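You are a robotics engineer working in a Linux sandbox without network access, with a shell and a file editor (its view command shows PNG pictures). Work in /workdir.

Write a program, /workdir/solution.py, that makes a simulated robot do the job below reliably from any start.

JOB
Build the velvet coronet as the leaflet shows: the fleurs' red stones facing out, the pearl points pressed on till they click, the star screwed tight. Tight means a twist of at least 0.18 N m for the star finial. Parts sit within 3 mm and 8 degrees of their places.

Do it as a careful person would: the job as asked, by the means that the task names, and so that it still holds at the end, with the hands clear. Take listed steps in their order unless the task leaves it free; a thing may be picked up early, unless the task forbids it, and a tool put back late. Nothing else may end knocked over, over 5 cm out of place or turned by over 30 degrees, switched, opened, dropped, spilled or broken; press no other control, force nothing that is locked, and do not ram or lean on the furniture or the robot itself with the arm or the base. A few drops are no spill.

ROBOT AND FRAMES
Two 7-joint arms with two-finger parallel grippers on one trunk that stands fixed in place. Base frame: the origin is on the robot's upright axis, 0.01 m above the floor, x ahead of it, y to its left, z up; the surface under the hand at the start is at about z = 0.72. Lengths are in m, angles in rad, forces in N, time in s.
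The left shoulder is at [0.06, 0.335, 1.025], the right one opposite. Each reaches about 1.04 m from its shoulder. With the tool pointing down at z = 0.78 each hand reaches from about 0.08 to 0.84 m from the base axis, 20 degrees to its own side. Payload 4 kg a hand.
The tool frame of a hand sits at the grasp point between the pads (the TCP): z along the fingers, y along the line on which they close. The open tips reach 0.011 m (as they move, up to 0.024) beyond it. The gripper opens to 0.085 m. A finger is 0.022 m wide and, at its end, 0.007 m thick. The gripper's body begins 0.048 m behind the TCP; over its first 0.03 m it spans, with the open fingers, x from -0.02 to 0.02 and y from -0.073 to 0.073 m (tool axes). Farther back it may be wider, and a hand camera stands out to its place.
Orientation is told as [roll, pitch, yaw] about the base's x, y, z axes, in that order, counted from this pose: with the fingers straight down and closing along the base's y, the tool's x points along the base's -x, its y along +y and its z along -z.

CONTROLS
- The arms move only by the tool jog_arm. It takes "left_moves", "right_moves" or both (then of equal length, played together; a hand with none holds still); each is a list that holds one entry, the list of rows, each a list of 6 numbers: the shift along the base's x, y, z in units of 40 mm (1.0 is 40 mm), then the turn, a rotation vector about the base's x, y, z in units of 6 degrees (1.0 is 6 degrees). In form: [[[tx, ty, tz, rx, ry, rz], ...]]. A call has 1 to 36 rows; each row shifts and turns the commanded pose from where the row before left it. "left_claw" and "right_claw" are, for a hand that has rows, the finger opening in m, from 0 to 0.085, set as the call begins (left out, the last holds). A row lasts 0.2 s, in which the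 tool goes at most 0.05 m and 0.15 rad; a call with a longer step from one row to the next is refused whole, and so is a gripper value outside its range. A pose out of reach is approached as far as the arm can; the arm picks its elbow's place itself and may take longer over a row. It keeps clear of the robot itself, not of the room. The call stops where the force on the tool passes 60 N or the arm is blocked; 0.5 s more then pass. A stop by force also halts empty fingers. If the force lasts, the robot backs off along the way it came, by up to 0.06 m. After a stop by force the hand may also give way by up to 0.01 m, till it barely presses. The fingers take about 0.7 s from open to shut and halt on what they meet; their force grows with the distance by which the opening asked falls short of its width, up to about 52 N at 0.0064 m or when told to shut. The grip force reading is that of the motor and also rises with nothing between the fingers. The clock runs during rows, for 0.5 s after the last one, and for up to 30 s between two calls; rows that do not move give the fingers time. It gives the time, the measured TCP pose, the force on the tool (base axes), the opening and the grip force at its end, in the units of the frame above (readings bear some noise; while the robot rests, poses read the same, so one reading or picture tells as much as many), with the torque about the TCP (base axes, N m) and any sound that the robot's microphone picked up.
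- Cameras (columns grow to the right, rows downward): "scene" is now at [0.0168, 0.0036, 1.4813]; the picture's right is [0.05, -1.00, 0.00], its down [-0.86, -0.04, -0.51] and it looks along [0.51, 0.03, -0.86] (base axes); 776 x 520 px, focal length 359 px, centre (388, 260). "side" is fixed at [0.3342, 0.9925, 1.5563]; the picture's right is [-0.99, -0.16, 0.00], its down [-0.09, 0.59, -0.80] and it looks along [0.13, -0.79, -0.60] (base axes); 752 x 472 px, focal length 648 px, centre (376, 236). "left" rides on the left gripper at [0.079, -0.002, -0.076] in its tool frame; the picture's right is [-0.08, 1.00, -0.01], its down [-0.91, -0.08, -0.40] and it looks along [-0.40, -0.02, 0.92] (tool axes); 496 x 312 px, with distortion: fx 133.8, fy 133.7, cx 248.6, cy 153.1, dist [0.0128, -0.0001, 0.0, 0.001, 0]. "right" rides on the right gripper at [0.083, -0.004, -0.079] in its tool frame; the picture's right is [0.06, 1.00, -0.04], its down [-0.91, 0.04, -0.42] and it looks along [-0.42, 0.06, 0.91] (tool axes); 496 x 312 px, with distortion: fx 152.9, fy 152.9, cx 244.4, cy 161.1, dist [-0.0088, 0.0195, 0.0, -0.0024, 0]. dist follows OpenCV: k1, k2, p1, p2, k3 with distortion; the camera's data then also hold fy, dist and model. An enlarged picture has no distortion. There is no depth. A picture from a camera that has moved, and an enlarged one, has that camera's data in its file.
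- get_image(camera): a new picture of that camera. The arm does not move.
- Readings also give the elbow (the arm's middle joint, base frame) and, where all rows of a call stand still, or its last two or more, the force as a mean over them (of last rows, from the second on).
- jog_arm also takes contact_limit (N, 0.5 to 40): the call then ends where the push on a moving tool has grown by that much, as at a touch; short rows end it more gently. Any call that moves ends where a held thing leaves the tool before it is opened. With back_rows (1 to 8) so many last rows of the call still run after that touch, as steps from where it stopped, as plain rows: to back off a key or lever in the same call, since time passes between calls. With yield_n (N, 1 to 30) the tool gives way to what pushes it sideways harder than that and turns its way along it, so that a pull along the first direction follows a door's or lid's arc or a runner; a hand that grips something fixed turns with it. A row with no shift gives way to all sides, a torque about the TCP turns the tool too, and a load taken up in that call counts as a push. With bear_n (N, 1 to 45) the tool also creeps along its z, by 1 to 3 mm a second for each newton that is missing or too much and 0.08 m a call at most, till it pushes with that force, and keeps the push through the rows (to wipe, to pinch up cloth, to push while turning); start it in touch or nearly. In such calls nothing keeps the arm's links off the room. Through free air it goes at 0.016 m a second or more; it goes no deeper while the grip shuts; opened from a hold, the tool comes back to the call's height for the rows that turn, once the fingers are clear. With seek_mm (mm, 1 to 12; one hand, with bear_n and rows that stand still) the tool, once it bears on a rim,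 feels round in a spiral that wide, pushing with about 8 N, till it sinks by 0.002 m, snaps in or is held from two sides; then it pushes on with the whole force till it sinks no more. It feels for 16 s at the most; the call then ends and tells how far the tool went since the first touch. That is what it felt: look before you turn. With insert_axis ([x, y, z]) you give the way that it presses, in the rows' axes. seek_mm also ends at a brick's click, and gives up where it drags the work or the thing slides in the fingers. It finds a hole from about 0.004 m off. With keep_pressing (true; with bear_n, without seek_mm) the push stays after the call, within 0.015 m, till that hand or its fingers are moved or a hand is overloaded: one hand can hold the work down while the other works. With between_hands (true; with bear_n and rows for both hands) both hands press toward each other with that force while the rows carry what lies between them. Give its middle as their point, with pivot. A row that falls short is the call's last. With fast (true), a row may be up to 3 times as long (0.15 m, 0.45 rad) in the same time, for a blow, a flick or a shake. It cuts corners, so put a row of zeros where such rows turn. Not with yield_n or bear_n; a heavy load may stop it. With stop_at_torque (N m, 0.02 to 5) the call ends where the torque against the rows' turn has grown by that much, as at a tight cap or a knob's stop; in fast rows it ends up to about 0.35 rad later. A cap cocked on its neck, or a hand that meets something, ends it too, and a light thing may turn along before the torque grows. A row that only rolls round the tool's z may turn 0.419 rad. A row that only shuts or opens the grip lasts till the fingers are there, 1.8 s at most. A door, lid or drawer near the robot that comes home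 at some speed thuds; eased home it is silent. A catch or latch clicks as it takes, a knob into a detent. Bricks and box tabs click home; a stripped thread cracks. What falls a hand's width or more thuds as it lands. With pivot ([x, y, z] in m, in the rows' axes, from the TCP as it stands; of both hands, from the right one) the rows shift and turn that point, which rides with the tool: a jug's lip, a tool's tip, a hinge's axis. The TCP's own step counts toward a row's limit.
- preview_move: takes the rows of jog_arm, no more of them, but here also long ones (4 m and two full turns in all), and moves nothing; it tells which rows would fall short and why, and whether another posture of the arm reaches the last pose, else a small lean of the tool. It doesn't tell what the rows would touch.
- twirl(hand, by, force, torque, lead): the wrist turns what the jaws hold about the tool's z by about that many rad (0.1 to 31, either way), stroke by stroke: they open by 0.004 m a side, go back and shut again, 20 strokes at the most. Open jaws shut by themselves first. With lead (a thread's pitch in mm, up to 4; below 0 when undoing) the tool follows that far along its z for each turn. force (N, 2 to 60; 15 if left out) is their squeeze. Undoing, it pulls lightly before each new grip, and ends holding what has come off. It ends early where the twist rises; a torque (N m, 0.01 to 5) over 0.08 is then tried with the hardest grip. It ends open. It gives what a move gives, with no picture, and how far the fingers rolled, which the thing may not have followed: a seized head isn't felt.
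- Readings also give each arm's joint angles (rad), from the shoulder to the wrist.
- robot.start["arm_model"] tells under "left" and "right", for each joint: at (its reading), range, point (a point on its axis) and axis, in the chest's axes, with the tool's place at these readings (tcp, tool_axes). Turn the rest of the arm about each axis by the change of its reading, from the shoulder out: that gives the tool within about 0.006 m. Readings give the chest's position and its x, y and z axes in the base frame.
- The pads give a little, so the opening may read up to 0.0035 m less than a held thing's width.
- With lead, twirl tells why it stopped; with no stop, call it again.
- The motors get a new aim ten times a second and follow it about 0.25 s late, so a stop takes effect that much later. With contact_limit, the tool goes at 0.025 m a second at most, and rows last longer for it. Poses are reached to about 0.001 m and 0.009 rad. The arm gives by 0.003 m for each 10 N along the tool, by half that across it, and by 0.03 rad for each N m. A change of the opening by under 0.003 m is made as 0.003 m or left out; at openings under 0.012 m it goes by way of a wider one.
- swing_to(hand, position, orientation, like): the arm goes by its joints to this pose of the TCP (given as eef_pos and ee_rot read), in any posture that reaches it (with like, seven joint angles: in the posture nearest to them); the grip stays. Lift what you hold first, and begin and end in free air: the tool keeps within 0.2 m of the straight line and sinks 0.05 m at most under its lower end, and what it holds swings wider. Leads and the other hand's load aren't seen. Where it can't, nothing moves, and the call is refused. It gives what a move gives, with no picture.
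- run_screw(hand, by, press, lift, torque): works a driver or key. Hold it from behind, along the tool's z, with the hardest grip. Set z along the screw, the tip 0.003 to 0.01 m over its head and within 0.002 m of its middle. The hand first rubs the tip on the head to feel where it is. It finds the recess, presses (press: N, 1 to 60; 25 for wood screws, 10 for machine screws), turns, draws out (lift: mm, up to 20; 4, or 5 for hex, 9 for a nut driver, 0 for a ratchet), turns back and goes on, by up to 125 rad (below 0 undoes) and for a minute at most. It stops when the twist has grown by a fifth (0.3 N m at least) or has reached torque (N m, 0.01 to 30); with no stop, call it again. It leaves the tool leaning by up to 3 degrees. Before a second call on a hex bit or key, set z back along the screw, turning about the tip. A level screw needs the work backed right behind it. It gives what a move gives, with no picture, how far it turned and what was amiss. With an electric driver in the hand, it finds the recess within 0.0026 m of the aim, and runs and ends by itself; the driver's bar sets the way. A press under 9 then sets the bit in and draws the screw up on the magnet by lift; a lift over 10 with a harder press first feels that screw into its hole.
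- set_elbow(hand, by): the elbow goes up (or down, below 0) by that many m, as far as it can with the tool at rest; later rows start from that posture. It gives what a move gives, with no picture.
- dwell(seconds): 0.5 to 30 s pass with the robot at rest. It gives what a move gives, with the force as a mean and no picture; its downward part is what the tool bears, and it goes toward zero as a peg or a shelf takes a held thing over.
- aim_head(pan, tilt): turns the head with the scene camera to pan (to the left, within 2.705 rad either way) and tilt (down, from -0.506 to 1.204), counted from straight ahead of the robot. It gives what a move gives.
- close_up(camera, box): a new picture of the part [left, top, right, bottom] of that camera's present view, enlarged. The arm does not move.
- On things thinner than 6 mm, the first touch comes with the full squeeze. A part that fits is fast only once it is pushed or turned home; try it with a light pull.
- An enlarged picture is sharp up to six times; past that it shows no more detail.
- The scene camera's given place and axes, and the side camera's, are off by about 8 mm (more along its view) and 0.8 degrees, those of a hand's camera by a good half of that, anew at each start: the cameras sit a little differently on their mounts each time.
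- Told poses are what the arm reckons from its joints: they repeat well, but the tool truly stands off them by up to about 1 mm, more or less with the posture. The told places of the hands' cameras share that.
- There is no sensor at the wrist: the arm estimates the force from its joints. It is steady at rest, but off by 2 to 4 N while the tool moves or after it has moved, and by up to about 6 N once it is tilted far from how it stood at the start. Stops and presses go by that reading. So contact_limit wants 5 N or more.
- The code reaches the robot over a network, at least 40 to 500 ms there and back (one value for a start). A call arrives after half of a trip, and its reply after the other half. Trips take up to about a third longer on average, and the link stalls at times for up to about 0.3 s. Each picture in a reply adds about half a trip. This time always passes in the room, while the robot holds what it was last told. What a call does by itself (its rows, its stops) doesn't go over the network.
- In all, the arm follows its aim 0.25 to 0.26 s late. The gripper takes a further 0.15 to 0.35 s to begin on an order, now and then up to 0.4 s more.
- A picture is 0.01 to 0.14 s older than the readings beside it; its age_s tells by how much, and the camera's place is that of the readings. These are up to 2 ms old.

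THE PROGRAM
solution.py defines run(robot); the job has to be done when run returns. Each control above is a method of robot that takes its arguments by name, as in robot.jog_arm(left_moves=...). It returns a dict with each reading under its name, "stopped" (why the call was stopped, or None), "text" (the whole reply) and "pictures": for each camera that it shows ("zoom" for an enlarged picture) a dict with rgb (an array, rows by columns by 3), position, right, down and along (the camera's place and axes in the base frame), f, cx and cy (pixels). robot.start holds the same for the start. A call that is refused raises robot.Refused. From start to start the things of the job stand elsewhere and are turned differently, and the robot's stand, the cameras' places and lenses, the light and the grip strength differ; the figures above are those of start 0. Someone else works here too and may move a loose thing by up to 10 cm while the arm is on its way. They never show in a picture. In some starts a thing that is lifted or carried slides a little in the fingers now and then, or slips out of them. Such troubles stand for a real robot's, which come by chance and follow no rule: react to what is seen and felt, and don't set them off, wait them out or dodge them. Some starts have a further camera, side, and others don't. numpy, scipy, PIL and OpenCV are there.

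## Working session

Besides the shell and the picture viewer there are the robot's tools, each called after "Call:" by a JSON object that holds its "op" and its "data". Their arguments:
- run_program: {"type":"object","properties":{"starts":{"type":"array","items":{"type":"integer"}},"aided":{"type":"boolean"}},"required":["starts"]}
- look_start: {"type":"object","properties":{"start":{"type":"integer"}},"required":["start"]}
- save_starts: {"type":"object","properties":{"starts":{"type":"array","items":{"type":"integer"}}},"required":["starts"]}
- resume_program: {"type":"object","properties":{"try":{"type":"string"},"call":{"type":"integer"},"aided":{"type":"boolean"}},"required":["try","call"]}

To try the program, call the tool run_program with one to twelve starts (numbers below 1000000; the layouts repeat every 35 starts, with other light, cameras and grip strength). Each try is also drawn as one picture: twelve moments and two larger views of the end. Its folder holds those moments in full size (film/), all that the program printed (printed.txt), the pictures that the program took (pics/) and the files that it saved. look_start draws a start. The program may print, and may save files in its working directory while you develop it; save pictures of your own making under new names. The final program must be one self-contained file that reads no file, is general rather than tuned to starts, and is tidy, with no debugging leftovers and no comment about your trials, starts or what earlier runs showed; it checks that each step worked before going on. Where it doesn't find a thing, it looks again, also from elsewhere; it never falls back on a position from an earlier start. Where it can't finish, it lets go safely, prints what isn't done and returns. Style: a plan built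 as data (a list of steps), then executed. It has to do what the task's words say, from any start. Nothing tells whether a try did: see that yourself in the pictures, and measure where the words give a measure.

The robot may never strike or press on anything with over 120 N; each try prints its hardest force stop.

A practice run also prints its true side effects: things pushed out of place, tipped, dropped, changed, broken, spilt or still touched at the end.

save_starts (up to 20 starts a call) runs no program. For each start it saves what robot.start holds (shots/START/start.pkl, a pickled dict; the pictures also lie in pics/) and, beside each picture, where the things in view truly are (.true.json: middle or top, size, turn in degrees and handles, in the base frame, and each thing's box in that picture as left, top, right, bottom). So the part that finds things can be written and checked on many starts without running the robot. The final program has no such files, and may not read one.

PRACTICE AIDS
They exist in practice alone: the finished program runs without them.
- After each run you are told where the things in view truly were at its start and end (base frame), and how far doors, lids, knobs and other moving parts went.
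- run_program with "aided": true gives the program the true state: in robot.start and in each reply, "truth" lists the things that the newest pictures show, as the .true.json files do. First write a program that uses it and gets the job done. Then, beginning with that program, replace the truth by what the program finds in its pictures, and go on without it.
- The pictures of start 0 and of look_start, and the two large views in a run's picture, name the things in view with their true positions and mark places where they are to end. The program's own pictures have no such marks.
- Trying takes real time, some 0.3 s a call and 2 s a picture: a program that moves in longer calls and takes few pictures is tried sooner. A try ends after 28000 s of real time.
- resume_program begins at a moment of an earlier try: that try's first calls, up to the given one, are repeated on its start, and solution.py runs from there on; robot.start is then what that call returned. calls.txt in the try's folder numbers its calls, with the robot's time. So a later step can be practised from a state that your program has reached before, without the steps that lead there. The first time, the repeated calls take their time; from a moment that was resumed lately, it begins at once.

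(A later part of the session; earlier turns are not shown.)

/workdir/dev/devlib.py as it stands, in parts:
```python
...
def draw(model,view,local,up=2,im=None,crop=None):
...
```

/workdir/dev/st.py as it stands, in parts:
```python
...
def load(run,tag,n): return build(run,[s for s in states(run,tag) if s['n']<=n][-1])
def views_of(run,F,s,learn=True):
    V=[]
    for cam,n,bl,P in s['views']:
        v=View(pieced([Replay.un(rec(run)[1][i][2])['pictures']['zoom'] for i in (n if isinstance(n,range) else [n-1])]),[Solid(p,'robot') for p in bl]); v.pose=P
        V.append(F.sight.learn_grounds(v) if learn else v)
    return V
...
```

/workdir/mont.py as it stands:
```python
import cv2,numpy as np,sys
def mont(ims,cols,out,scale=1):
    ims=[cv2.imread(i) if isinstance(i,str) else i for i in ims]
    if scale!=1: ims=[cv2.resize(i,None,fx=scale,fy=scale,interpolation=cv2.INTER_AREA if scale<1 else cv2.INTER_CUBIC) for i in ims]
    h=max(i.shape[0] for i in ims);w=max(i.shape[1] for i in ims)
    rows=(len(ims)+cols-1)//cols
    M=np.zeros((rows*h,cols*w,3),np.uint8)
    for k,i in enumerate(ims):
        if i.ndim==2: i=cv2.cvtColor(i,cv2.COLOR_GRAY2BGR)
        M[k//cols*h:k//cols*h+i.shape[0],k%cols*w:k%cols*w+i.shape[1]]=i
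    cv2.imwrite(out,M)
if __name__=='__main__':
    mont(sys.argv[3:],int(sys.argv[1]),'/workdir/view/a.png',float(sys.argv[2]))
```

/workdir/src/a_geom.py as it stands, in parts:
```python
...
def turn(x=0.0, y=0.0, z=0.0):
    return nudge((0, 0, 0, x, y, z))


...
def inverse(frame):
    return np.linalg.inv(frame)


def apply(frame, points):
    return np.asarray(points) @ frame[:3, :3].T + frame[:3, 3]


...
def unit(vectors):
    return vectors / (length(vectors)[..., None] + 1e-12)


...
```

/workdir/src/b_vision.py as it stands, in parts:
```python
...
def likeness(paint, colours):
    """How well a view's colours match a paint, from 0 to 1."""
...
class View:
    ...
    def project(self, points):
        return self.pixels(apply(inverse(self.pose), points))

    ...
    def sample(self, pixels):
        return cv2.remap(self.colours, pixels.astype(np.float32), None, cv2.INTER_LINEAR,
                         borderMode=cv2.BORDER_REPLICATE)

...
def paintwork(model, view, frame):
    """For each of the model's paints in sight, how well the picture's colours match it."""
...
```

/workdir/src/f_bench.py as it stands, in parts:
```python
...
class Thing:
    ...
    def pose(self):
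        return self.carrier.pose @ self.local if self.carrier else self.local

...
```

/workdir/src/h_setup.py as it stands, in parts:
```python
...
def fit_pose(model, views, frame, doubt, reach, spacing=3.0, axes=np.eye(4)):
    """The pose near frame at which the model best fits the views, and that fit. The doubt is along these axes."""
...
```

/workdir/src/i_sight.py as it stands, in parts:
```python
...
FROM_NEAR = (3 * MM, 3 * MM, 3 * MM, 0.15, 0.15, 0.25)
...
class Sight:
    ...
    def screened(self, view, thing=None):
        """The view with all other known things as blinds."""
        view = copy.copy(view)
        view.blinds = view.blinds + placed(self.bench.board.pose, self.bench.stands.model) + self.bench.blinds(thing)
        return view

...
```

```bash
cd /workdir && cat src/c_models.py src/e_parts.py
```

```text
# ---------------------------------------------------------------- models, in mm at the nominal size

RIM = 70.94
FELT = (311.8, 141.5)
TABLE = (765, 313)
BOARD_THICKNESS = 8.5
BAND_FLOOR = 19.2
FLEUR_STANDS = [(145, y) for y in (-102, -34, 34, 102)]


def lathe(profile, paint, sides=32):
    """A convex solid of revolution about z from (radius, height) pairs."""
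    angles = np.arange(sides) * 2 * np.pi / sides
    return Solid([(r * np.cos(a), r * np.sin(a), z) for r, z in profile for a in angles], paint)


def disc(radius, bottom, top, paint):
    return lathe([(radius, bottom), (radius, top)], paint)


def ball(radius, height, paint, sides=24):
    angles = np.linspace(-1.45, 1.45, sides // 2)
    return lathe(zip(radius * np.cos(angles), height + radius * np.sin(angles)), paint, sides)


def block(xs, ys, zs, paint):
    return Solid(list(itertools.product(xs, ys, zs)), paint)


def placed(frame, model):
    return [Solid(apply(frame, solid.points), solid.paint, solid.edged) for solid in model]


def plain(model):
    return [Solid(solid.points, solid.paint, False) for solid in model]


def scaled(factor):
    return np.diag([factor, factor, factor, 1.0])


def around(model, count, first=0.0):
    return [solid for i in range(count) for solid in placed(turn(z=first + 2 * np.pi * i / count), model)]


def ring(profile, paint, count=24):
    """A ring with a convex cross-section, as overlapping sectors."""
    sag = np.cos(np.pi / count)
    middle = np.mean([r for r, _ in profile])
    points = [(r * np.cos(a), r * np.sin(a), z)
              for r, z in ((r * 3 / (1 + 2 * sag) if r < middle else r, z) for r, z in profile)
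              for a in np.linspace(-np.pi / count, np.pi / count, 4)]
    return around([Solid(points, paint)], count)


def plate(corners, half, paint):
    """A convex plate in the x-z plane."""
    return Solid([(x, y, z) for x, z in corners for y in (-half, half)], paint)


def both_sides(corners):
    return [(side * x, z) for x, z in corners for side in (-1, 1)]


def hole(radius, height):
    return disc(radius, height - 0.02, height + 0.02, "hole")


def band_model():
    guides = [Solid([(x, side * y, z) for x in (54.3, 66) for y, z in ((7.4, 32), (8.1, 32), (10.9, 37), (11.5, 36.5))],
                    "gold") for side in (-1, 1)]
    walls = [block((54.3, 67), (7.4 * side, 8.1 * side), (19, 32.5), "gold") for side in (-1, 1)]
    socket = [block((65.1, 76.7), (-9.07, 9.07), (37.4, 40.4), "gold"),
              *guides, *plain([block((65.1, 76.7), (-9.07, 9.07), (19, 38.4), "gold"), *walls])]
    pin = [disc(6.07, 40.8, 42, "gold"), *plain([disc(4.7, 19, 41, "gold")]),
           lathe([(2.25, 42), (2.25, 48.6), (1.25, 49.8)], "steel", 16)]
    return [*ring([(67.77, 39.65), (68.25, 40), (74.3, 40), (74.77, 39.65), (71.3, 39)], "gold"),
            *plain(ring([(68.5, 15), (68.5, 39.6), (73, 39.6), (73, 15)], "gold")),
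            lathe([(81.1, 3.2), (83.3, 5), (84.7, 7.9), (85.1, 10.7), (84.7, 13.4), (83.7, 15.8)], "fur", 96),
            *around(socket, 4), *around(placed(shift(RIM), pin), 4, np.pi / 4),
            lathe([(3.74, 19), (3.74, 139.3), (2.8, 140.3)], "steel"),
            lathe([(2.8, 139.3), (2.8, 147.1), (1.8, 148.1)], "steel")]


def felt_model():
    return [block((-FELT[0], FELT[0]), (-FELT[1], FELT[1]), (-0.3, 0), "felt")]


def stands_model():
    """The wooden stands and pegs on the board."""
    stands = FLEUR_STANDS + list(itertools.product((-271, -153), (38, 99)))
    pegs = [(203, y) for _, y in FLEUR_STANDS] + [(265, y) for y in (-80, 0, 80)]
    return ([block((x - 7.5, x + 7.5), (y - 11, y + 11), (0, 15), "wood") for x, y in stands]
            + [block((x - 2.5, x + 2.5), (y - 2.5, y + 2.5), (0, 7), "wood") for x, y in pegs])


def leaflet_model():
    return [Solid([(x, y + back, z) for x in (-210, 210) for y, z in ((0, 0), (186, 265)) for back in (0, 2)], "white")]


def table_model():
    """The table's top, from the middle of its right edge, and the side of the rack that stands next to it."""
    return [block((-TABLE[0], 0), (-TABLE[1], TABLE[1]), (-0.3, 0), "wood"),
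            *(block((19, 42), (y, y + 23), (0, 230), "steel") for y in (1.5, 262)),
            *(block((19, 42), (1.5, 285), (z - 23, z), "steel") for z in (80, 230))]


def fleur_model():
    lobe = [(5.57, 34.9), (10.68, 39.88), (15.86, 39.31), (19.25, 33.15), (17.7, 25.68), (12.94, 23.07), (4.47, 26.8),
            (3, 31)]
    stone = [lathe([(6.6, 1.9), (6.2, 3.4)], "gold", 12), lathe([(5.27, 3.4), (5.27, 4), (3, 6)], "red", 12)]
    return [plate(both_sides([(0, 59.37), (6.28, 51.84), (8.33, 44.2), (6, 35), (4.5, 27)]), 1.9, "gold"),
            plate(both_sides([(4.7, 18), (4.7, 33)]), 1.9, "gold"),
            plate(both_sides([(9.1, 14.4), (9.1, 18), (4.7, 20.8)]), 1.9, "gold"),
            plate(both_sides([(6.2, 0), (6.2, 14.7)]), 1.6, "gold"),
            *around([plate(lobe, 1.9, "gold")], 2),
            *placed(shift(z=30.2) @ turn(x=-np.pi / 2), stone + plain([disc(4, -2, -1.9, "bare")]))]


def pearl_model():
    return [ball(6.82, 26.6, "white"), lathe([(5.89, 0), (5.89, 10.3), (2.85, 19.9)], "gold"), hole(3, 0)]


def dome_model():
    return [lathe([(48, 0), (49.64, 5.79), (52.1, 21.9), (47.87, 39.04), (39, 47.96), (20, 52)], "velvet"),
            disc(8.46, 54, 73.8, "gold"), lathe([(11.06, 54), (8.46, 56.5)], "gold"), hole(4.36, 73.8)]


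def arch_model(paint, rise, beads, bead_paint):
    spine = np.array([(59.2, -rise), (59.2, 41.5 - rise), (57.2, 55), (50, 70.9), (37.75, 81.3), (24.8, 81.3),
                      (9, 75.9)]) + (0, rise)
    half = [placed(shift(x), [ball(2.4, z, bead_paint, 12)])[0] for x, z in beads]
    for lower, upper in zip(spine, spine[1:]):
        along = unit(upper - lower)
        out, upper = along[::-1] * (1.85, -1.85), upper + 0.4 * along
        half.append(plate([lower + out, lower - out, upper + out, upper - out], 6.6, paint))
    return [*around(half, 2), disc(11.86, 73.7 + rise, 79.3 + rise, paint), hole(4.4, 73.7 + rise),
            hole(4.4, 79.3 + rise)]


def silver_arch_model():
    beads = [(27.6, 83.4), (36.9, 83.3), (44.5, 78.5), (51.5, 72.5), (55.4, 64.6), (59, 56.4)]
    return arch_model("steel", 0, beads, "blue")


def gold_arch_model():
    beads = [(24.6, 89.4), (34, 89.3), (42.3, 86.4), (49.4, 80.5), (54.7, 73), (58.3, 64.7)]
    return arch_model("gold", 5.7, beads, "white")


def collar_model():
    return [lathe([(9, 0), (15.14, 3), (15.14, 6.6), (9, 9.6)], "gold"), hole(4.26, 0), hole(4.26, 9.6)]


def orb_model():
    half = [(15.43, 0), (14.54, 5.5), (11.48, 10.5), (8.88, 13.3)]
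    return [lathe([(r, 13.3 + side * z) for r, z in half for side in (-1, 1)], "blue"),
            disc(16.09, 11.9, 14.7, "gold"), hole(4.36, 0), hole(4.36, 26.6)]


def star_model():
    point = plate([(0, -2), (0, 16.28), *both_sides([(4.48, 6.17)])], 2.64, "gold")
    return [*(placed(shift(z=20.6) @ turn(y=i * 72 * DEG), [point])[0] for i in range(5)),
            lathe([(7.41, 0), (7.41, 11.7), (5.5, 16)], "gold"), hole(3.2, 0)]


# ---------------------------------------------------------------- the kinds of parts and how to hold them

ROUND = 24
FROM_TOP = DOWN
FROM_SIDE = turn(y=np.pi / 2)
FROM_FACE = turn(z=np.pi / 2) @ FROM_SIDE


@dataclass
class Hold:
    """A family of grips at a point of a part, in mm and degrees.

    One with the use "fit" can put the part in its place, and one with "pass"
    leaves room for the other hand to take it. The tool may reach so far past the
    point, be pitched about the line on which it closes, and be set aside.
    """
    use: str
    point: tuple
    approach: np.ndarray
    pasts: tuple
    pitch: int = 45
    asides: tuple = (0,)


@dataclass(eq=False)
class Grip:
    """A pose of the tool in a part's frame. One with the use "shift" can only move the part to a better spot."""
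    use: str
    frame: np.ndarray
    width: float
    cost: float


def surface(model, step):
    """Points about a step apart on the surfaces of a model."""
    points = []
    for solid in model:
        for a, b, c in solid.points[ConvexHull(solid.points).simplices]:
            u, v = np.meshgrid(*(np.linspace(0, 1, int(1.5 * length(corner - a) / step) + 2) for corner in (b, c)))
            points.append(a + np.c_[u[u + v <= 1], v[u + v <= 1]] @ [b - a, c - a])
    points = np.concatenate([solid.points for solid in model] + points)
    return points[np.unique(np.rint(points / step), axis=0, return_index=True)[1]]


class Kind:
    """A kind of thing, in metres at its true size, with its frame halfway up its axis.

    It looks the same folds times in a turn about that axis. rests are the turns
    (in degrees about x and y) in which it is mostly found and can be set down,
    falls the other ones in which it can lie or lean.
    """

    def __init__(self, name, model, size, folds=1, rests=((0, 0),), falls=(), holds=(), reversible=False,
                 centred=True, grain=2.5):
        heights = np.concatenate([solid.points[:, 2] for solid in model])
        self.half = heights.max() / 2 * size * MM if centred else 0
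        self.to_frame = shift(z=-self.half) @ scaled(size * MM)
        self.name, self.size, self.folds, self.reversible, self.grain = name, size, folds, reversible, grain * MM
        self.model = placed(self.to_frame, model)
        self.corners = np.concatenate([solid.points for solid in self.model])
        self.radius = length(self.corners).max()
        self.twins = [turn(z=2 * np.pi * i / folds) for i in range(folds)]
        self.steady = [self.resting(turn(x * DEG, y * DEG)) @ twin
                       for x, y in rests for twin in self.twins[:1 if folds == ROUND else 2]]
        self.rests, self.falls = self.lying(rests), self.lying(falls)
        self.grips = [grip for hold in holds for grip in self.grips_of(hold) if grip]
        self.outlines = {}

    @cached_property
    def cloud(self):
        return surface(self.model, self.grain)

    @cached_property
    def skin(self):
        return surface(self.model, self.grain / 2)

    def resting(self, frame):
        """The pose, turned like this one, in which the part touches a level floor."""
        rest = pose(rotation=frame[:3, :3])
        return shift(z=-apply(rest, self.corners)[:, 2].min()) @ rest

    def lying(self, turns):
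        """Poses on a level floor, with every yaw that makes a difference."""
        poses = []
        for x, y in turns:
            rest = self.resting(turn(x * DEG, y * DEG))
            corners = apply(rest, self.corners)
            upright = x == y == 0
            span = 2 * np.pi / (self.folds if upright else 1)
            count = 1 if upright and self.folds == ROUND else int(span * length(corners[:, :2]).max() / (4 * MM)) + 1
            poses += [turn(z=span * i / count) @ rest for i in range(count)]
        return poses

    def grip(self, use, tips, cost):
        """The grip that the fingers get from this pose of their tips, if the pads meet the part about squarely."""
        x, y, z = apply(inverse(tips), self.skin).T / MM
        inset = np.minimum(11 - abs(x), -z)
        between = (inset > -1.5) & (abs(y) < 45) & (z > -37)
        low, high = y[between].min(initial=45), y[between].max(initial=-45)
        contacts = [between & (inset > 1) & (abs(y - side) < 0.5) for side in (low, high)]
        if not all(contact.any() for contact in contacts) or high - low > 66:
            return None
        one, other = (np.c_[x[contact], z[contact]] for contact in contacts)
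        skew = length(one[:, None] - other).min() / (high - low + 5)
        cost += 3 * ramp(skew, 0.1, 0.35) + 5 * ramp(min(inset[contact].max() for contact in contacts), 4.5, 1)
        width = round(high - low, 1) * MM
        return Grip(use, tips @ shift(y=(low + high) / 2 * MM, z=-tip(width)), width, cost) if skew < 0.35 else None

    def grips_of(self, hold):
        if hold.approach is FROM_SIDE:
            spins = [(turn(z=spin * DEG), abs(spin) / 30) for spin in (-20, -10, 0, 10, 20)]
        else:
            spins = [(twin, 0) for twin in (self.twins if self.folds > 1 else [np.eye(4), turn(z=np.pi)])]
        flips = (0,) if hold.approach is FROM_TOP and not any(hold.point[:2]) else (0, np.pi)
        for (spin, cost), pitch, past, aside, flip in itertools.product(
                spins, range(-hold.pitch, hold.pitch + 1, 15), hold.pasts, hold.asides, flips):
            tips = (spin @ pose(apply(self.to_frame, hold.point)) @ hold.approach @ turn(y=pitch * DEG)
                    @ shift(x=aside * MM, z=past * MM) @ turn(z=flip))
            yield self.grip(hold.use, tips, cost + 0.4 * hold.pasts.index(past) + 0.08 * abs(aside - hold.asides[0]))

    def outline(self, eye):
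        """A rough outline as seen from about that place."""
        key = (*np.rint(6 * unit(eye)), np.rint(2 * np.log(length(eye))))
        if key not in self.outlines:
            self.outlines[key] = outline(self.model, eye, self.radius / 10)
        return self.outlines[key]

    def nearest(self, frame, like):
        """Of the poses that look the same as frame, the one that is turned most like another."""
        if self.reversible and frame[:3, 2] @ like[:3, 2] < 0:
            frame = frame @ DOWN
        between = frame[:3, :3].T @ like[:3, :3]
        spin = np.arctan2(between[1, 0] - between[0, 1], between[0, 0] + between[1, 1])
        fold = 2 * np.pi / self.folds
        return frame @ turn(z=spin if self.folds == ROUND else fold * np.rint(spin / fold))

    def error(self, frame, goal):
        """The distance and the angle by which a pose is off a goal."""
        way = difference(frame, self.nearest(goal, frame))
        return length(way[:3]), length(way[3:])

    def standard(self, frame):
        """Of the poses that look the same, the one with z upward and, if round, x downward."""
        if self.reversible and frame[2, 2] < 0:
            frame = frame @ DOWN
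        if self.folds == ROUND:
            frame = frame @ turn(z=np.arctan2(-frame[2, 1], -frame[2, 0]))
        return frame


def catalogue(size):
    edges = (0, 4, -4, 7.5, -7.5)
    fleur = [Hold("fit", (0, 0, 48), FROM_TOP, (8, 5)), Hold("pass", (0, 0, 16.2), FROM_FACE, (3, 1.3), 15, (7,))]
    pearl = [Hold("fit", (0, 0, 26.6), FROM_TOP, (8,)), Hold("pass", (0, 0, 7), FROM_SIDE, (3.5, 2.5), 30, (5.5, 4))]
    star = [Hold("fit", (0, 0, 26), FROM_TOP, (8, 6.5, 3)), Hold("pass", (0, 0, 7.4), FROM_FACE, (4, 2.5), 30, (6,))]
    dome = [Hold("fit", (0, 0, 68), FROM_TOP, (5,))]
    collar = [Hold("fit", (0, 0, 4.8), FROM_TOP, (3.3, 2), asides=edges),
              Hold("pass", (0, 0, 4.8), FROM_SIDE, (4,), 30, (6,))]
    orb = [Hold("fit", (0, 0, 13.3), FROM_TOP, (7, 4), asides=edges),
           Hold("pass", (0, 0, 13.3), FROM_SIDE, (4,), 45, (7,))]

    def arch(name, model, rise):
        holds = [Hold("fit", (31, 0, 81.3 + rise), FROM_TOP, (7,)),
                 Hold("pass", (59.2, 0, 35), FROM_FACE, (4,), 15),
                 Hold("pass", (59.2, 0, 31), FROM_FACE @ turn(y=38 * DEG), (3,), 0, (0, 1.5, 3))]
        return Kind(name, model, size, 2, falls=((86, 0),), holds=holds)

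    kinds = [Kind("dome", dome_model(), size, ROUND, falls=((0, 25), (0, 90), (0, 150)), holds=dome, grain=4),
             arch("silver arch", silver_arch_model(), 0),
             arch("gold arch", gold_arch_model(), 5.7),
             Kind("orb", orb_model(), size, ROUND, falls=((0, 35), (0, 70), (0, 90)), holds=orb, reversible=True),
             Kind("fleur", fleur_model(), size, 1, ((0, 0), (90, 0)), ((-83, 0), (-97, 0)), fleur),
             Kind("pearl point", pearl_model(), size, ROUND, ((0, 0), (0, 88)), ((0, 65), (0, 115)), pearl),
             Kind("star", star_model(), size, 2, ((0, 0), (100, 0)), ((120, 0), (82, 0), (60, 0), (0, 72), (0, 144)), star),
             Kind("collar", collar_model(), size, ROUND, falls=((0, 32), (0, 60)), holds=collar, reversible=True)]
    return {kind.name: kind for kind in kinds}
```

```bash
cd /workdir && cat src/f_bench.py src/h_setup.py; cat dev/st.py dev/i9.py
```

```text
# ---------------------------------------------------------------- what stands where

BOX_CORNERS = np.array(list(itertools.product((0, 1), repeat=3)))


class Thing:
    """A thing whose pose is kept in the frame of what carries it: an arm, the band, or else the base."""

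    def __init__(self, kind, frame=None):
        self.kind, self.local, self.carrier = kind, frame, None

    @property
    def known(self):
        return self.local is not None

    @property
    def pose(self):
        return self.carrier.pose @ self.local if self.carrier else self.local

    @property
    def position(self):
        return self.pose[:3, 3]

    def put(self, frame, carrier=None):
        self.local, self.carrier = inverse(carrier.pose) @ frame if carrier else frame, carrier

    def solids(self):
        return placed(self.pose, self.kind.model)

    def surroundings(self, margin):
        """The corners of a box round the thing."""
        span = np.array([self.kind.corners.min(0) - margin, self.kind.corners.max(0) + margin])
        return apply(self.pose, span[BOX_CORNERS, range(3)])


def near(boxes, frame, cloud, within):
    """The points of a cloud (rows of x, y and z) that may lie within a distance of the boxes, in the boxes' frame."""
    back = inverse(frame).astype(np.float32)
    cloud = back[:3, :3] @ cloud + back[:3, 3:]
    low, high = (boxes[:, 0].min(0) - within).tolist(), (boxes[:, 1].max(0) + within).tolist()
    return cloud.compress(np.all([(a < row) & (row < b) for a, row, b in zip(low, cloud, high)], axis=0), axis=1)


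def gap(boxes, cloud, most):
    """The least distance, along any axis, from boxes to a cloud; below zero for a point inside."""
    middles, halves = (np.float32(0.5 * (boxes[:, 1] + side * boxes[:, 0])).T[..., None] for side in (1, -1))
    return float((abs(cloud[:, None] - middles) - halves).max(0).min(initial=most))


def cloud_of(*points):
    return np.ascontiguousarray(np.concatenate(points).T, np.float32)


@lru_cache(maxsize=None)
def hand_cloud(millimetres):
    return surface([block(*box.T, "robot") for box in hand_boxes(millimetres * MM, millimetres * MM)], 7 * MM)


class Bench:
    """The band, the board, the parts and the furniture round them."""

    def __init__(self, band, board, size, names=()):
        self.size, self.mm = size, size * MM
        self.band = Thing(Kind("band", band_model(), size, 4, centred=False, grain=4), band)
        self.board = Thing(Kind("board", felt_model(), size, 2, centred=False), board)
        self.stands = Kind("stands", stands_model(), size, centred=False, grain=3)
        corners = np.array([(1, 1), (1, -1), (-1, -1), (-1, 1), (1, 1)]) * FELT * self.mm
        edge = np.concatenate([np.linspace(a, b, int(length(b - a) / (3 * MM))) for a, b in zip(corners, corners[1:])])
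        self.board_cloud = np.r_[self.stands.cloud, np.c_[edge, np.zeros(len(edge))]]
        self.leaflet, self.table, self.rack, self.furniture = None, None, [], np.zeros((0, 3))
        self.kinds = catalogue(size) if names else {}
        self.parts = [Thing(self.kinds[name]) for name in names]

    def furnish(self, leaflet, table):
        side, rack = (placed(table @ scaled(MM), [block((13, end), (-5, 290), (-20, 236), "steel")]) for end in (48, 450))
        self.leaflet, self.table, self.rack = leaflet, table, rack
        self.furniture = np.r_[surface(side, 6 * MM), surface(rack, 18 * MM),
                               apply(leaflet.pose @ shift(y=-5 * MM), leaflet.kind.cloud)]

    def loose(self, name=None):
        return [part for part in self.parts if not part.carrier and name in (None, part.kind.name)]

    def known(self, *but):
        return [thing for thing in (self.band, *self.parts) if thing.known and thing not in but]

    def missing(self, kind):
        return [part for part in self.parts if part.kind is kind and not part.known]

    def homes(self, kind):
        """The poses that a kind of part can have in the board's narrow stands."""
        return [self.board.pose @ shift(x * self.mm, y * self.mm, kind.half) @ turn(z=side * np.pi / 2)
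                for x, y in FLEUR_STANDS for side in (-1, 1) if kind.name == "fleur"]

    def on_table(self, points):
        x, y, _ = apply(inverse(self.table), points).T / MM
        across, back, _ = apply(inverse(self.leaflet.pose), points).T
        return (-TABLE[0] < x) & (x < 0) & (abs(y) < TABLE[1]) & ((back < 0) | (abs(across) > 0.21))

    def on_felt(self, points, margin=0.0):
        return np.all(abs(apply(inverse(self.board.pose), points)[..., :2]) < np.multiply(FELT, self.mm) + margin, -1)

    def in_wall(self, point):
        """Whether a point lies in the band's wall or its fur."""
        x, y, z = apply(inverse(self.band.pose), point) / self.mm
        return -5 < np.hypot(x, y) - RIM < 12 and z < 40

    def level(self, points):
        """The height of the table, the felt or the band's floor under each point."""
        in_band = length((points - self.band.position)[..., :2]) < RIM * self.mm
        heights = np.where(in_band, BAND_FLOOR, np.where(self.on_felt(points), 0, -BOARD_THICKNESS))
        return self.board.position[2] + self.mm * heights

    def blinds(self, *but):
        """The solids that may stand in a camera's way."""
        return self.rack + [solid for thing in self.known(*but) for solid in thing.solids()]

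    def obstacles(self, *but):
        """Points on all that a hand has to keep off."""
        return cloud_of(*(apply(thing.pose, thing.kind.cloud) for thing in self.known(*but)),
                        apply(self.board.pose, self.board_cloud), self.furniture)

    def headroom(self, boxes, tool):
        """How high the boxes stay above what is under them."""
        corners = apply(tool, boxes[:, BOX_CORNERS, range(3)])
        return (corners[..., 2] - self.level(corners)).min()

    def clearance(self, boxes, tool, obstacles):
        return min(gap(boxes, near(boxes, tool, obstacles, 0.04), 0.04), self.headroom(boxes, tool))


# ---------------------------------------------------------------- getting one's bearings

def fit_pose(model, views, frame, doubt, reach, spacing=3.0, axes=np.eye(4)):
    """The pose near frame at which the model best fits the views, and that fit. The doubt is along these axes."""
    def posed(six):
        return moved(frame, along(axes, six))

    terms = [(model, view, lambda six, to_camera=inverse(view.pose): to_camera @ posed(six)) for view in views]
    result = fit(terms, doubt, reach, spacing=spacing)
    return posed(result.values), result


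def upright(across, up, yaw):
    """The doubt in the pose of a thing that stands level."""
    return across, across, up, 1e-4, 1e-4, yaw


def find_band(kind, view, near, reach, heights=(0,), yaws=(0,), cell=1.5 * MM):
    """The band's pose within reach of a pose, and the score of its fit."""
    chart = Chart(view, near, [-reach - 0.25] * 2, [reach + 0.25] * 2, cell)
    guesses = [shift(z=height) @ turn(z=yaw) for height in heights for yaw in yaws]
    found = [chart.slide(outline(kind.model, apply(inverse(guess), chart.eye), 4 * MM), guess, reach)[0]
             for guess in guesses]
    doubt = upright(0.005, np.ptp(heights) + 1e-4, 0.1)
    frame, result = fit_pose(kind.model, [view], max(found, key=first)[1], doubt, 4 * cell)
    return frame, result.score


def find_board(kind, view, band):
    """The pose of the board on which the band stands."""
    chart = Chart(view, pose(band[:3, 3]), (-0.6, -0.6), (0.6, 0.6), 4 * MM)
    guesses = [turn(z=yaw * DEG) for yaw in np.arange(-180, 0, 1.5)]
    found = [chart.slide(outline(kind.model, apply(inverse(guess), chart.eye), 0.01), guess, 0.12)[0]
             for guess in guesses]
    frame, result = fit_pose(kind.model, [view], max(found, key=first)[1],
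                             upright(0.01, 0.01, 0.05), 0.012, spacing=10)
    return frame, result.score


def find_leaflet(view, board):
    kind = Kind("leaflet", leaflet_model(), 1, centred=False, grain=8)
    chart = Chart(view, board, (-0.8, -0.1), (0.8, 1.3), 6 * MM)
    guesses = [shift(x, 0.2, -BOARD_THICKNESS * MM) @ turn(z=yaw * DEG)
               for x in np.arange(-0.2, 0.21, 0.02) for yaw in range(-20, 21, 2)]
    found = [chart.slide(kind.outline(apply(inverse(guess), chart.eye)), guess, 0.06)[0] for guess in guesses]
    return Thing(kind, fit_pose(kind.model, [view], max(found, key=first)[1],
                                upright(0.02, 1e-4, 0.05), 0.02, spacing=10)[0])


def find_table(camera, board):
    model = placed(scaled(MM), table_model())
    view = camera.look(apply(board, list(itertools.product((0.3, 0.5), (-0.05, 0.46), (0, 0.24)))))
    chart = Chart(view, board, (0.1, -0.1), (1.2, 1.2), 3 * MM)
    guesses = [shift(0.39, 0.12, -BOARD_THICKNESS * MM) @ turn(z=yaw * DEG) for yaw in range(-8, 9)]
    found = [chart.slide(outline(model, apply(inverse(guess), chart.eye), 0.012), guess, 0.07)[0] for guess in guesses]
    return fit_pose(model, [view], max(found, key=first)[1], upright(0.02, 1e-4, 0.05), 0.012, spacing=5)[0]


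def survey_points(board):
    return apply(board, list(itertools.product((-0.43, 0.43), (-0.21, 0.24), (-0.01, 0.09))))


def furnish(rig, bench, view):
    bench.furnish(find_leaflet(view, bench.board.pose), find_table(rig.cameras["scene"], bench.board.pose))


def first_sight(rig):
    """The bench as the head's camera alone shows it, looking further round if need be."""
    blank = Bench(shift(0.55, 0.05, 0.738), np.eye(4), 1.025)
    for head in (None, (0, 1.0), (0.5, 1.0), (-0.5, 1.0)):
        if head:
            rig.call("aim_head", pan=head[0], tilt=head[1])
            rig.cameras["scene"] = Camera(rig, "scene", rig.call("get_image", camera="scene")["pictures"]["scene"])
        view = rig.cameras["scene"].look(list(itertools.product((0.25, 1.0), (-0.45, 0.55), (0.73,))))
        band, score = find_band(blank.band.kind, view, blank.band.pose, 0.3, (-0.03, 0, 0.03),
                                np.arange(6) * 15 * DEG, 2 * MM)
        board, board_score = find_board(blank.board.kind, view, band)
        if score > 0.2 and board_score > 0.15:
            band[:3, :3] = board[:3, :3]
            for frame in (band, board):
                frame[:3, 3] = view.on_level(view.project(frame[:3, 3]), blank.band.position[2])
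            bench = Bench(band, board, blank.size)
            furnish(rig, bench, view)
            return bench
    raise Trouble("the band is nowhere to be seen")


def band_sightings(rig, bench, arm):
    """Views of the band from tool poses that differ as much as they can, each with the band's pose in it."""
    mover = Mover(rig, bench)
    spots = mover.lookouts(arm, apply(bench.band.pose, (0, 0, 0.04)), 0.26)
    marks = [apply(inverse(spot), bench.band.position) for spot in spots]
    traits = np.array([np.r_[spot[:3, 0], 2 * spot[:3, 2], 5 * spot[:3, 3], 5 * mark] for spot, mark in zip(spots, marks)])
    chosen = [0][:len(spots)]
    while len(chosen) < min(6, len(spots)):
        chosen.append(length(traits[:, None] - traits[chosen]).min(1).argmax())
    sightings = []
    for spot in sorted((spots[index] for index in chosen), key=lambda tool: -Posture(arm.hand, tool).roll):
        try:
            mover.travel(arm, spot, opening=WIDE_OPEN)
        except Trouble:
            continue
        view = arm.camera.look(apply(bench.band.pose, disc(0.1, 0.01, 0.04, "band").points))
        band, score = find_band(bench.band.kind, view, bench.band.pose, 0.12, np.arange(-0.024, 0.03, 0.012))
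        if score > 0.25:
            sightings.append((arm.hand, view, band))
            bench.band.put(shift(*(band - bench.band.pose)[:2, 3]) @ bench.band.pose)
    mover.park(arm)
    return sightings


def calibrate(rig, rough, sightings):
    """Fits the cameras' mounts, the arms' offsets and the band's pose and size to all the sightings."""
    model, names = rough.band.kind.model, list(rig.cameras)
    doubt = np.r_[upright(0.03, 0.015, 0.05), 0.04, [0.5 * MM] * 3, ([0.008] * 3 + [0.015] * 3) * 3]

    def correction(values, name):
        return nudge(values[10 + 6 * names.index(name):])

    def offset(values, name):
        return values[7:10] * SIDE.get(name, 0)

    def place(name, view):
        return lambda values: (inverse(pose(offset(values, name)) @ view.told @ correction(values, name))
                               @ moved(rough.band.pose, values) @ scaled(1 + values[6]))

    def misses(values):
        marks = lathe([(0.07, 0.04)], "band", 4).points
        return np.concatenate([values / doubt] + [
            (view.pixels(apply(place(name, view)(values), marks)) - view.project(apply(band, marks))).ravel()
            for name, view, band in sightings])

    start = least_squares(misses, 0 * doubt, x_scale=doubt, loss="soft_l1", f_scale=2).x
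    result = fit([(model, view, place(name, view)) for name, view, _ in sightings], doubt, 2 * MM, start)
    if result.score < 0.25:
        raise Trouble("the cameras do not agree on the band")
    for name, camera in rig.cameras.items():
        camera.correction = correction(result.values, name)
    for hand, arm in rig.arms.items():
        arm.correct(offset(result.values, hand))
    return moved(rough.band.pose, result.values), rough.size * (1 + result.values[6])


def take_bearings(rig, names):
    """Finds the band, board and furniture, and trues up the cameras. Gives the bench and a view of it all."""
    for arm in rig.arms.values():
        swing_aside(arm)
    rough = first_sight(rig)
    before = rough.band.position
    sightings = [sighting for arm in rig.arms.values() for sighting in band_sightings(rig, rough, arm)]
    if any(sum(name == hand for name, _, _ in sightings) < 4 for hand in HANDS):
        raise Trouble("the hands' cameras have not seen the band well enough")
    overview = rig.cameras["scene"].look(survey_points(rough.board.pose), (3, 2))
    band = find_band(rough.band.kind, overview, rough.band.pose, 0.06, (-0.03, 0, 0.03))[0]
    if length(overview.on_level(overview.project(band[:3, 3]), before[2]) - before) > 3 * MM:
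        raise Trouble("the band has moved")
    band, size = calibrate(rig, rough, [*sightings, ("scene", overview, band)])
    rig.cameras["scene"].corrected(overview)
    bench = Bench(band, rough.board.pose, size, names)
    board = find_board(bench.board.kind, overview, band)[0]
    board[:3, 3] = overview.on_level(overview.project(board[:3, 3]), band[2, 3])
    bench.board.put(board)
    furnish(rig, bench, overview)
    return bench, overview
"""from st import *; S=states(run,tag); F,s=load(run,tag,n) (last state with that tag at or before call n)"""
from devlib import *
@lru_cache(None)
def rec(run): return pickle.load(open(f'/workdir/runs/{run}/rec.pkl','rb'))
@lru_cache(None)
def allstates(run): return pickle.load(open(f'/workdir/runs/{run}/states.pkl','rb'))
def states(run,tag): return [s for s in allstates(run) if s['tag']==tag]
catalogue=lru_cache(None)(catalogue)
import devlib; devlib.catalogue=catalogue
class Dummy:
    class Refused(Exception): pass
def build(run,s):
    d=Dummy(); d.start=Replay.un(rec(run)[0]); rig=Rig(d); rig.readings.update(s['readings'])
    b=Bench(s['band'],s['board'],s['size'],NAMES if s['parts'] else ())
    b.furnish(Thing(Kind("leaflet", leaflet_model(), 1, centred=False, grain=8),s['leaflet']),s['table'])
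    for p,(l,c) in zip(b.parts,s['parts']): p.local,p.carrier=l,b.band if c=='band' else rig.arms.get(c)
    for h,(o,aim,l,g) in s['arms'].items():
        a=rig.arms[h]; a.offset,a.aim,a.load,a.grip=o,aim,None if l is None else b.parts[l],g and Grip(**g)
    for k,c in s['cams'].items(): rig.cameras[k].correction=c
    F=Fitter.__new__(Fitter); F.rig,F.bench,F.sight,F.mover,F.seated=rig,b,Sight(rig,b),Mover(rig,b),{}
    s=dict(s)
    if s.get('reach'): r=s['reach']; s['reach']=Reach(rig.arms[r['arm']],Grip(**r['grip']),r['frame'],r['opening'],r['cost'])
    return F,s
def load(run,tag,n): return build(run,[s for s in states(run,tag) if s['n']<=n][-1])
def views_of(run,F,s,learn=True):
    V=[]
    for cam,n,bl,P in s['views']:
        v=View(pieced([Replay.un(rec(run)[1][i][2])['pictures']['zoom'] for i in (n if isinstance(n,range) else [n-1])]),[Solid(p,'robot') for p in bl]); v.pose=P
        V.append(F.sight.learn_grounds(v) if learn else v)
    return V
def tool_after(run,n,hand,offset=0):
    r=rec(run)[1][n-1][2]
    return pose(np.array(r[hand+'_eef_pos'])+offset,Rotation.from_euler('xyz',r[hand+'_ee_rot']).as_matrix())@DOWN
def tilt(T): return int(round(np.degrees(np.arccos(np.clip(-T[2,2],-1,1)))))
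def rs(r): return '%s %s tilt%d w%.0f open%.0f cost %.1f'%(r.arm.hand,r.grip.use,tilt(r.tool),r.grip.width*1e3,r.opening*1e3,r.cost) if r and r.arm else 'NONE'
from st import *
import time
TN={'fleur':'gold fleur','dome':'velvet dome','collar':'gold collar','orb':'blue orb','star':'star finial'}
def truth_at(run,n):
    for i in range(n-1,-1,-1):
        r=rec(run)[1][i][2]
        if not isinstance(r,str) and r.get('truth'): return r['truth']
for arg in sys.argv[1:]:
    run,*ns=arg.split(':'); ns=[int(n) for n in ns]; good=0; t0=time.time()
    for s0 in states(run,'inspect'):
        if ns and s0['n'] not in ns: continue
        F,s=build(run,s0); p=F.bench.parts[s['part']]; V=views_of(run,F,s)
        F.sight.inspect(p,V)
        if not p.known: print(run,s['n'],p.kind.name,'LOST'); continue
        c=[t for t in truth_at(run,s['n']) if t['name']==TN.get(p.kind.name,p.kind.name)]
        q=apply(p.pose,(p.kind.corners.min(0)+p.kind.corners.max(0))/2)
        tl=np.degrees(np.arccos(p.pose[2,2]))
        if not c: print(run,s['n'],p.kind.name,'no truth'); continue
        t=min(c,key=lambda t:length(t['centre']-q)); e=length(q-t['centre'])*1e3; dt=abs(tl-t['tilt'])
        if p.kind.reversible: dt=min(dt,abs(180-tl-t['tilt']))
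        if ns or e>3 or dt>10: print(run,s['n'],p.kind.name,'e%.1f t%d/%d'%(e,tl,t['tilt']))
        else: good+=1
    print(run,'good',good,'%.0fs'%(time.time()-t0))
```

```bash
cd /workdir && ls runs | tr '\n' ' ' | fold -w 200 | tail -12; du -sh runs; df -h /workdir | tail -1; cat dev/devlib.py | head -40; cat > dev/q1.py <<'EOF'
from st import *
run='039_start27'
for tag,n in (('inspect',130),('confirm',133),('sees_in_place',152)):
    F,s=load(run,tag,n); p=F.bench.parts[s['part']]; V=[F.sight.screened(v,p) for v in views_of(run,F,s,tag!='sees_in_place')]
    print(tag,s['n'])
    for yaw in (0,np.pi):
        frame,res=fit_pose(p.kind.model,V,p.pose@turn(z=yaw),FROM_NEAR,FROM_NEAR[0],4)
        out=[]
        for v in V:
            eye=apply(inverse(frame),v.pose[:3,3]); c=unit(eye)[1]
            st=apply(frame@p.kind.to_frame,[(0,6 if c>0 else -2,30.2)])
            col=v.sample(v.project(st)[None])[0,0]
            out.append('cos %.2f col %s red %.2f pw %s'%(c,col[:3].round(),likeness('red',col),np.round(paintwork(p.kind.model,v,frame),2)))
        print('  ',round(res.score,2),np.round(res.scores,2),*out,sep=' | ')
EOF
cd dev && python3 q1.py
```

```text
002_start0 003_start0 004_start9 005_start9 006_start7 007_start7 008_start7 009_start7 010_start7 011_start0 011_start6 012_start0 012_start1 012_start12 012_start15 012_start17 012_start19 012_start
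2 012_start3 012_start4 012_start5 012_start6 012_start8 013_start0 013_start8 014_start0 014_start1 015_start0 015_start1 015_start7 015_start9 016_start1 017_start1 018_start1 019_start1 020_start17
 020_start2 020_start3 020_start4 020_start6 020_start7 020_start8 020_start9 021_start0 021_start12 021_start3 021_start39 021_start4 021_start6 022_start0 022_start1 022_start10 022_start11 022_star
t12 022_start13 022_start14 022_start3 022_start4 022_start5 022_start6 022_start8 023_start14 023_start15 023_start16 023_start18 023_start19 023_start37 023_start41 023_start42 023_start44 023_start
47 023_start48 023_start6 024_start41 025_start41 026_start35 026_start36 026_start38 026_start39 026_start40 026_start45 026_start49 026_start50 026_start51 026_start53 026_start54 026_start72 027_st
art35 027_start43 027_start45 027_start46 027_start52 027_start70 027_start71 027_start73 027_start74 027_start75 027_start76 027_start82 028_start35 028_start43 028_start77 028_start78 028_start79 02
8_start80 028_start81 028_start83 028_start84 028_start85 028_start86 028_start87 029_start105 029_start106 029_start107 029_start108 029_start109 029_start110 029_start78 029_start79 029_start81 029_
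start86 029_start88 029_start89 030_start20 030_start21 030_start22 030_start23 030_start24 030_start25 031_start26 031_start27 031_start28 031_start29 031_start30 031_start31 031_start33 031_start34 
032_start27 032_start30 033_start30 034_start30 035_start30 036_start30 037_start30 038_start30 039_start27 039_start30 039_start56 039_start57 039_start62 039_start65 12G	runs
/dev/vda        252G   13G   69G  16% /
import sys,glob,json,pickle,time,os
sys.path[:0]=['/workdir','/workdir/dev']
from mont import mont
for _f in sorted(glob.glob(os.environ.get('SRC','/workdir/src')+'/[a-y]_*.py')): exec(compile(open(_f).read(),_f,'exec'))
np.set_printoptions(precision=3,suppress=True,linewidth=200)
def loadpic(f):
    p=json.load(open(f[:-4]+'.json')); p['rgb']=cv2.imread(f)[...,::-1]; return p
def zooms(run): return [loadpic(f) for f in sorted(glob.glob(f'/workdir/runs/{run}*/pics/*_zoom.png'),key=lambda f:int(os.path.basename(f).split('_')[0]))]
def draw(model,view,local,up=2,im=None,crop=None):
    e=Edges(model,view,local,.001); s=e.support(local)
    if im is None: im=cv2.resize(np.clip(view.colours[...,:3],0,255).astype('u1')[...,::-1],None,fx=up,fy=up,interpolation=cv2.INTER_CUBIC)
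    for p,q in zip(e.origin,s):
        c=tuple(int(v) for v in np.round(((p+.5)*up-.5)*16)); cv2.circle(im,c,14,(0,255,0) if q>.25 else (255,0,255),-1,cv2.LINE_AA,4)
    if crop and len(e.origin):
        c=(e.origin.min(0)+e.origin.max(0))/2*up; n=max(int(np.ptp(e.origin,axis=0).max()*up*1.25),40)
        im=cv2.resize(cv2.getRectSubPix(im,(n,n),tuple(c)),(crop,crop),interpolation=cv2.INTER_AREA)
    return im
def rectify(view,frame,xs,ys):
    X,Y=np.meshgrid(xs,ys); P=apply(frame,np.stack([X,Y,X*0],-1))
    return np.clip(view.sample(view.project(P))[...,:3],0,255).astype('u1')[...,::-1].copy()
def grid(view,frame,x0,x1,y0,y1,ppm,g=5,gamma=.75):
    xs=np.arange(x0,x1,1/ppm); ys=np.arange(y1,y0,-1/ppm); im=rectify(view,frame,xs*MM,ys*MM)
    im=(255*(im/255)**gamma).astype('u1')
    for x in range(int(np.ceil(x0/g))*g,x1,g):
        u=int(round((x-x0)*ppm)); im[::4,u]=(255,255,255); cv2.putText(im,str(x),(u+1,10),0,.35,(255,255,255))
    for y in range(int(np.floor(y0/g))*g+g,y1+1,g):
        v=int(round((y1-y)*ppm)); im[v,::4]=(255,255,255); cv2.putText(im,str(y),(0,v-1),0,.35,(255,255,255))
    return im
def thing(T,n,i=0): return [t for t in T if t['name']==n][i]
def fitdims(make,dims,free,terms,doubt,x,widths,dd=1.5):
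    """joint fit of model dimensions (mm) and pose values"""
    dims=dict(dims); x=np.array(x,float); d0=dict(dims)
    for width in widths:
        m=make(**dims); V=np.concatenate([s.points for s in m])
        dV=[(np.concatenate([s.points for s in make(**{**dims,k:dims[k]+.01})])-V) for k in free]
        off=np.cumsum([0]+[len(s.points) for s in m]); L=[]
        for view,place in terms:
            T=place(x); e=Edges(m,view,T,1.3*width); eye=inverse(T)[:3,3]
            rs=[s.rim(eye,3*e.grain) for s in m]
            a=np.concatenate([r[0]+o for r,o in zip(rs,off)]); b=np.concatenate([r[1]+o for r,o in zip(rs,off)]); t=np.concatenate([r[2] for r in rs])[:,None]
inspect 130
   | 0.39 | [0.47 0.32] | cos 0.20 col [103.  62.  46.] red 0.00 pw [0.98 0.45] | cos 0.00 col [146.  92.  58.] red 0.00 pw [0.94 0.14]
   | 0.36 | [0.43 0.31] | cos -0.20 col [77. 54. 12.] red 0.00 pw [0.98 1.  ] | cos -0.00 col [73. 61.  8.] red 0.00 pw [0.95 0.  ]
confirm 133
   | 0.36 | [0.43 0.3  0.35] | cos -0.20 col [82. 60. 15.] red 0.00 pw [1.   0.98] | cos -0.01 col [79. 65.  8.] red 0.00 pw [0.94 0.   1.  ] | cos -0.10 col [242. 246. 176.] red 0.00 pw [0.95 0.   1.  ]
   | 0.38 | [0.45 0.28 0.43] | cos 0.18 col [104.  51.  37.] red 0.34 pw [0.98 0.37] | cos 0.00 col [138.  59.  31.] red 0.38 pw [0.95 0.11] | cos 0.09 col [90. 85. 79.] red 0.00 pw [0.92 0.47]
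sees_in_place 152
   | 0.48 | [0.53 0.44] | cos -0.81 col [155.  28.  15.] red 0.69 pw [1.   0.38] | cos -0.10 col [62. 43.  6.] red 0.00 pw [0.96 0.   1.  ]
   | 0.51 | [0.47 0.55] | cos 0.81 col [145.  24.  12.] red 0.61 pw [0.99 0.53] | cos 0.09 col [110.  71.  31.] red 0.00 pw [0.99 0.23]
```

```bash
cd /workdir && cat > dev/q2.py <<'EOF'
from st import *
run='039_start27'; ims=[]
for tag,n in (('confirm',133),('sees_in_place',152)):
    F,s=load(run,tag,n); p=F.bench.parts[s['part']]; V=[F.sight.screened(v,p) for v in views_of(run,F,s,tag!='sees_in_place')]
    frame,res=fit_pose(p.kind.model,V,p.pose@turn(z=np.pi),FROM_NEAR,FROM_NEAR[0],4)
    for v in V: ims.append(draw(p.kind.model,v,inverse(v.pose)@frame,up=3,crop=380))
cv2.imwrite('/workdir/view/a.png',np.hstack(ims))
EOF
cd dev && python3 q2.py
```

```text
(no output)
```

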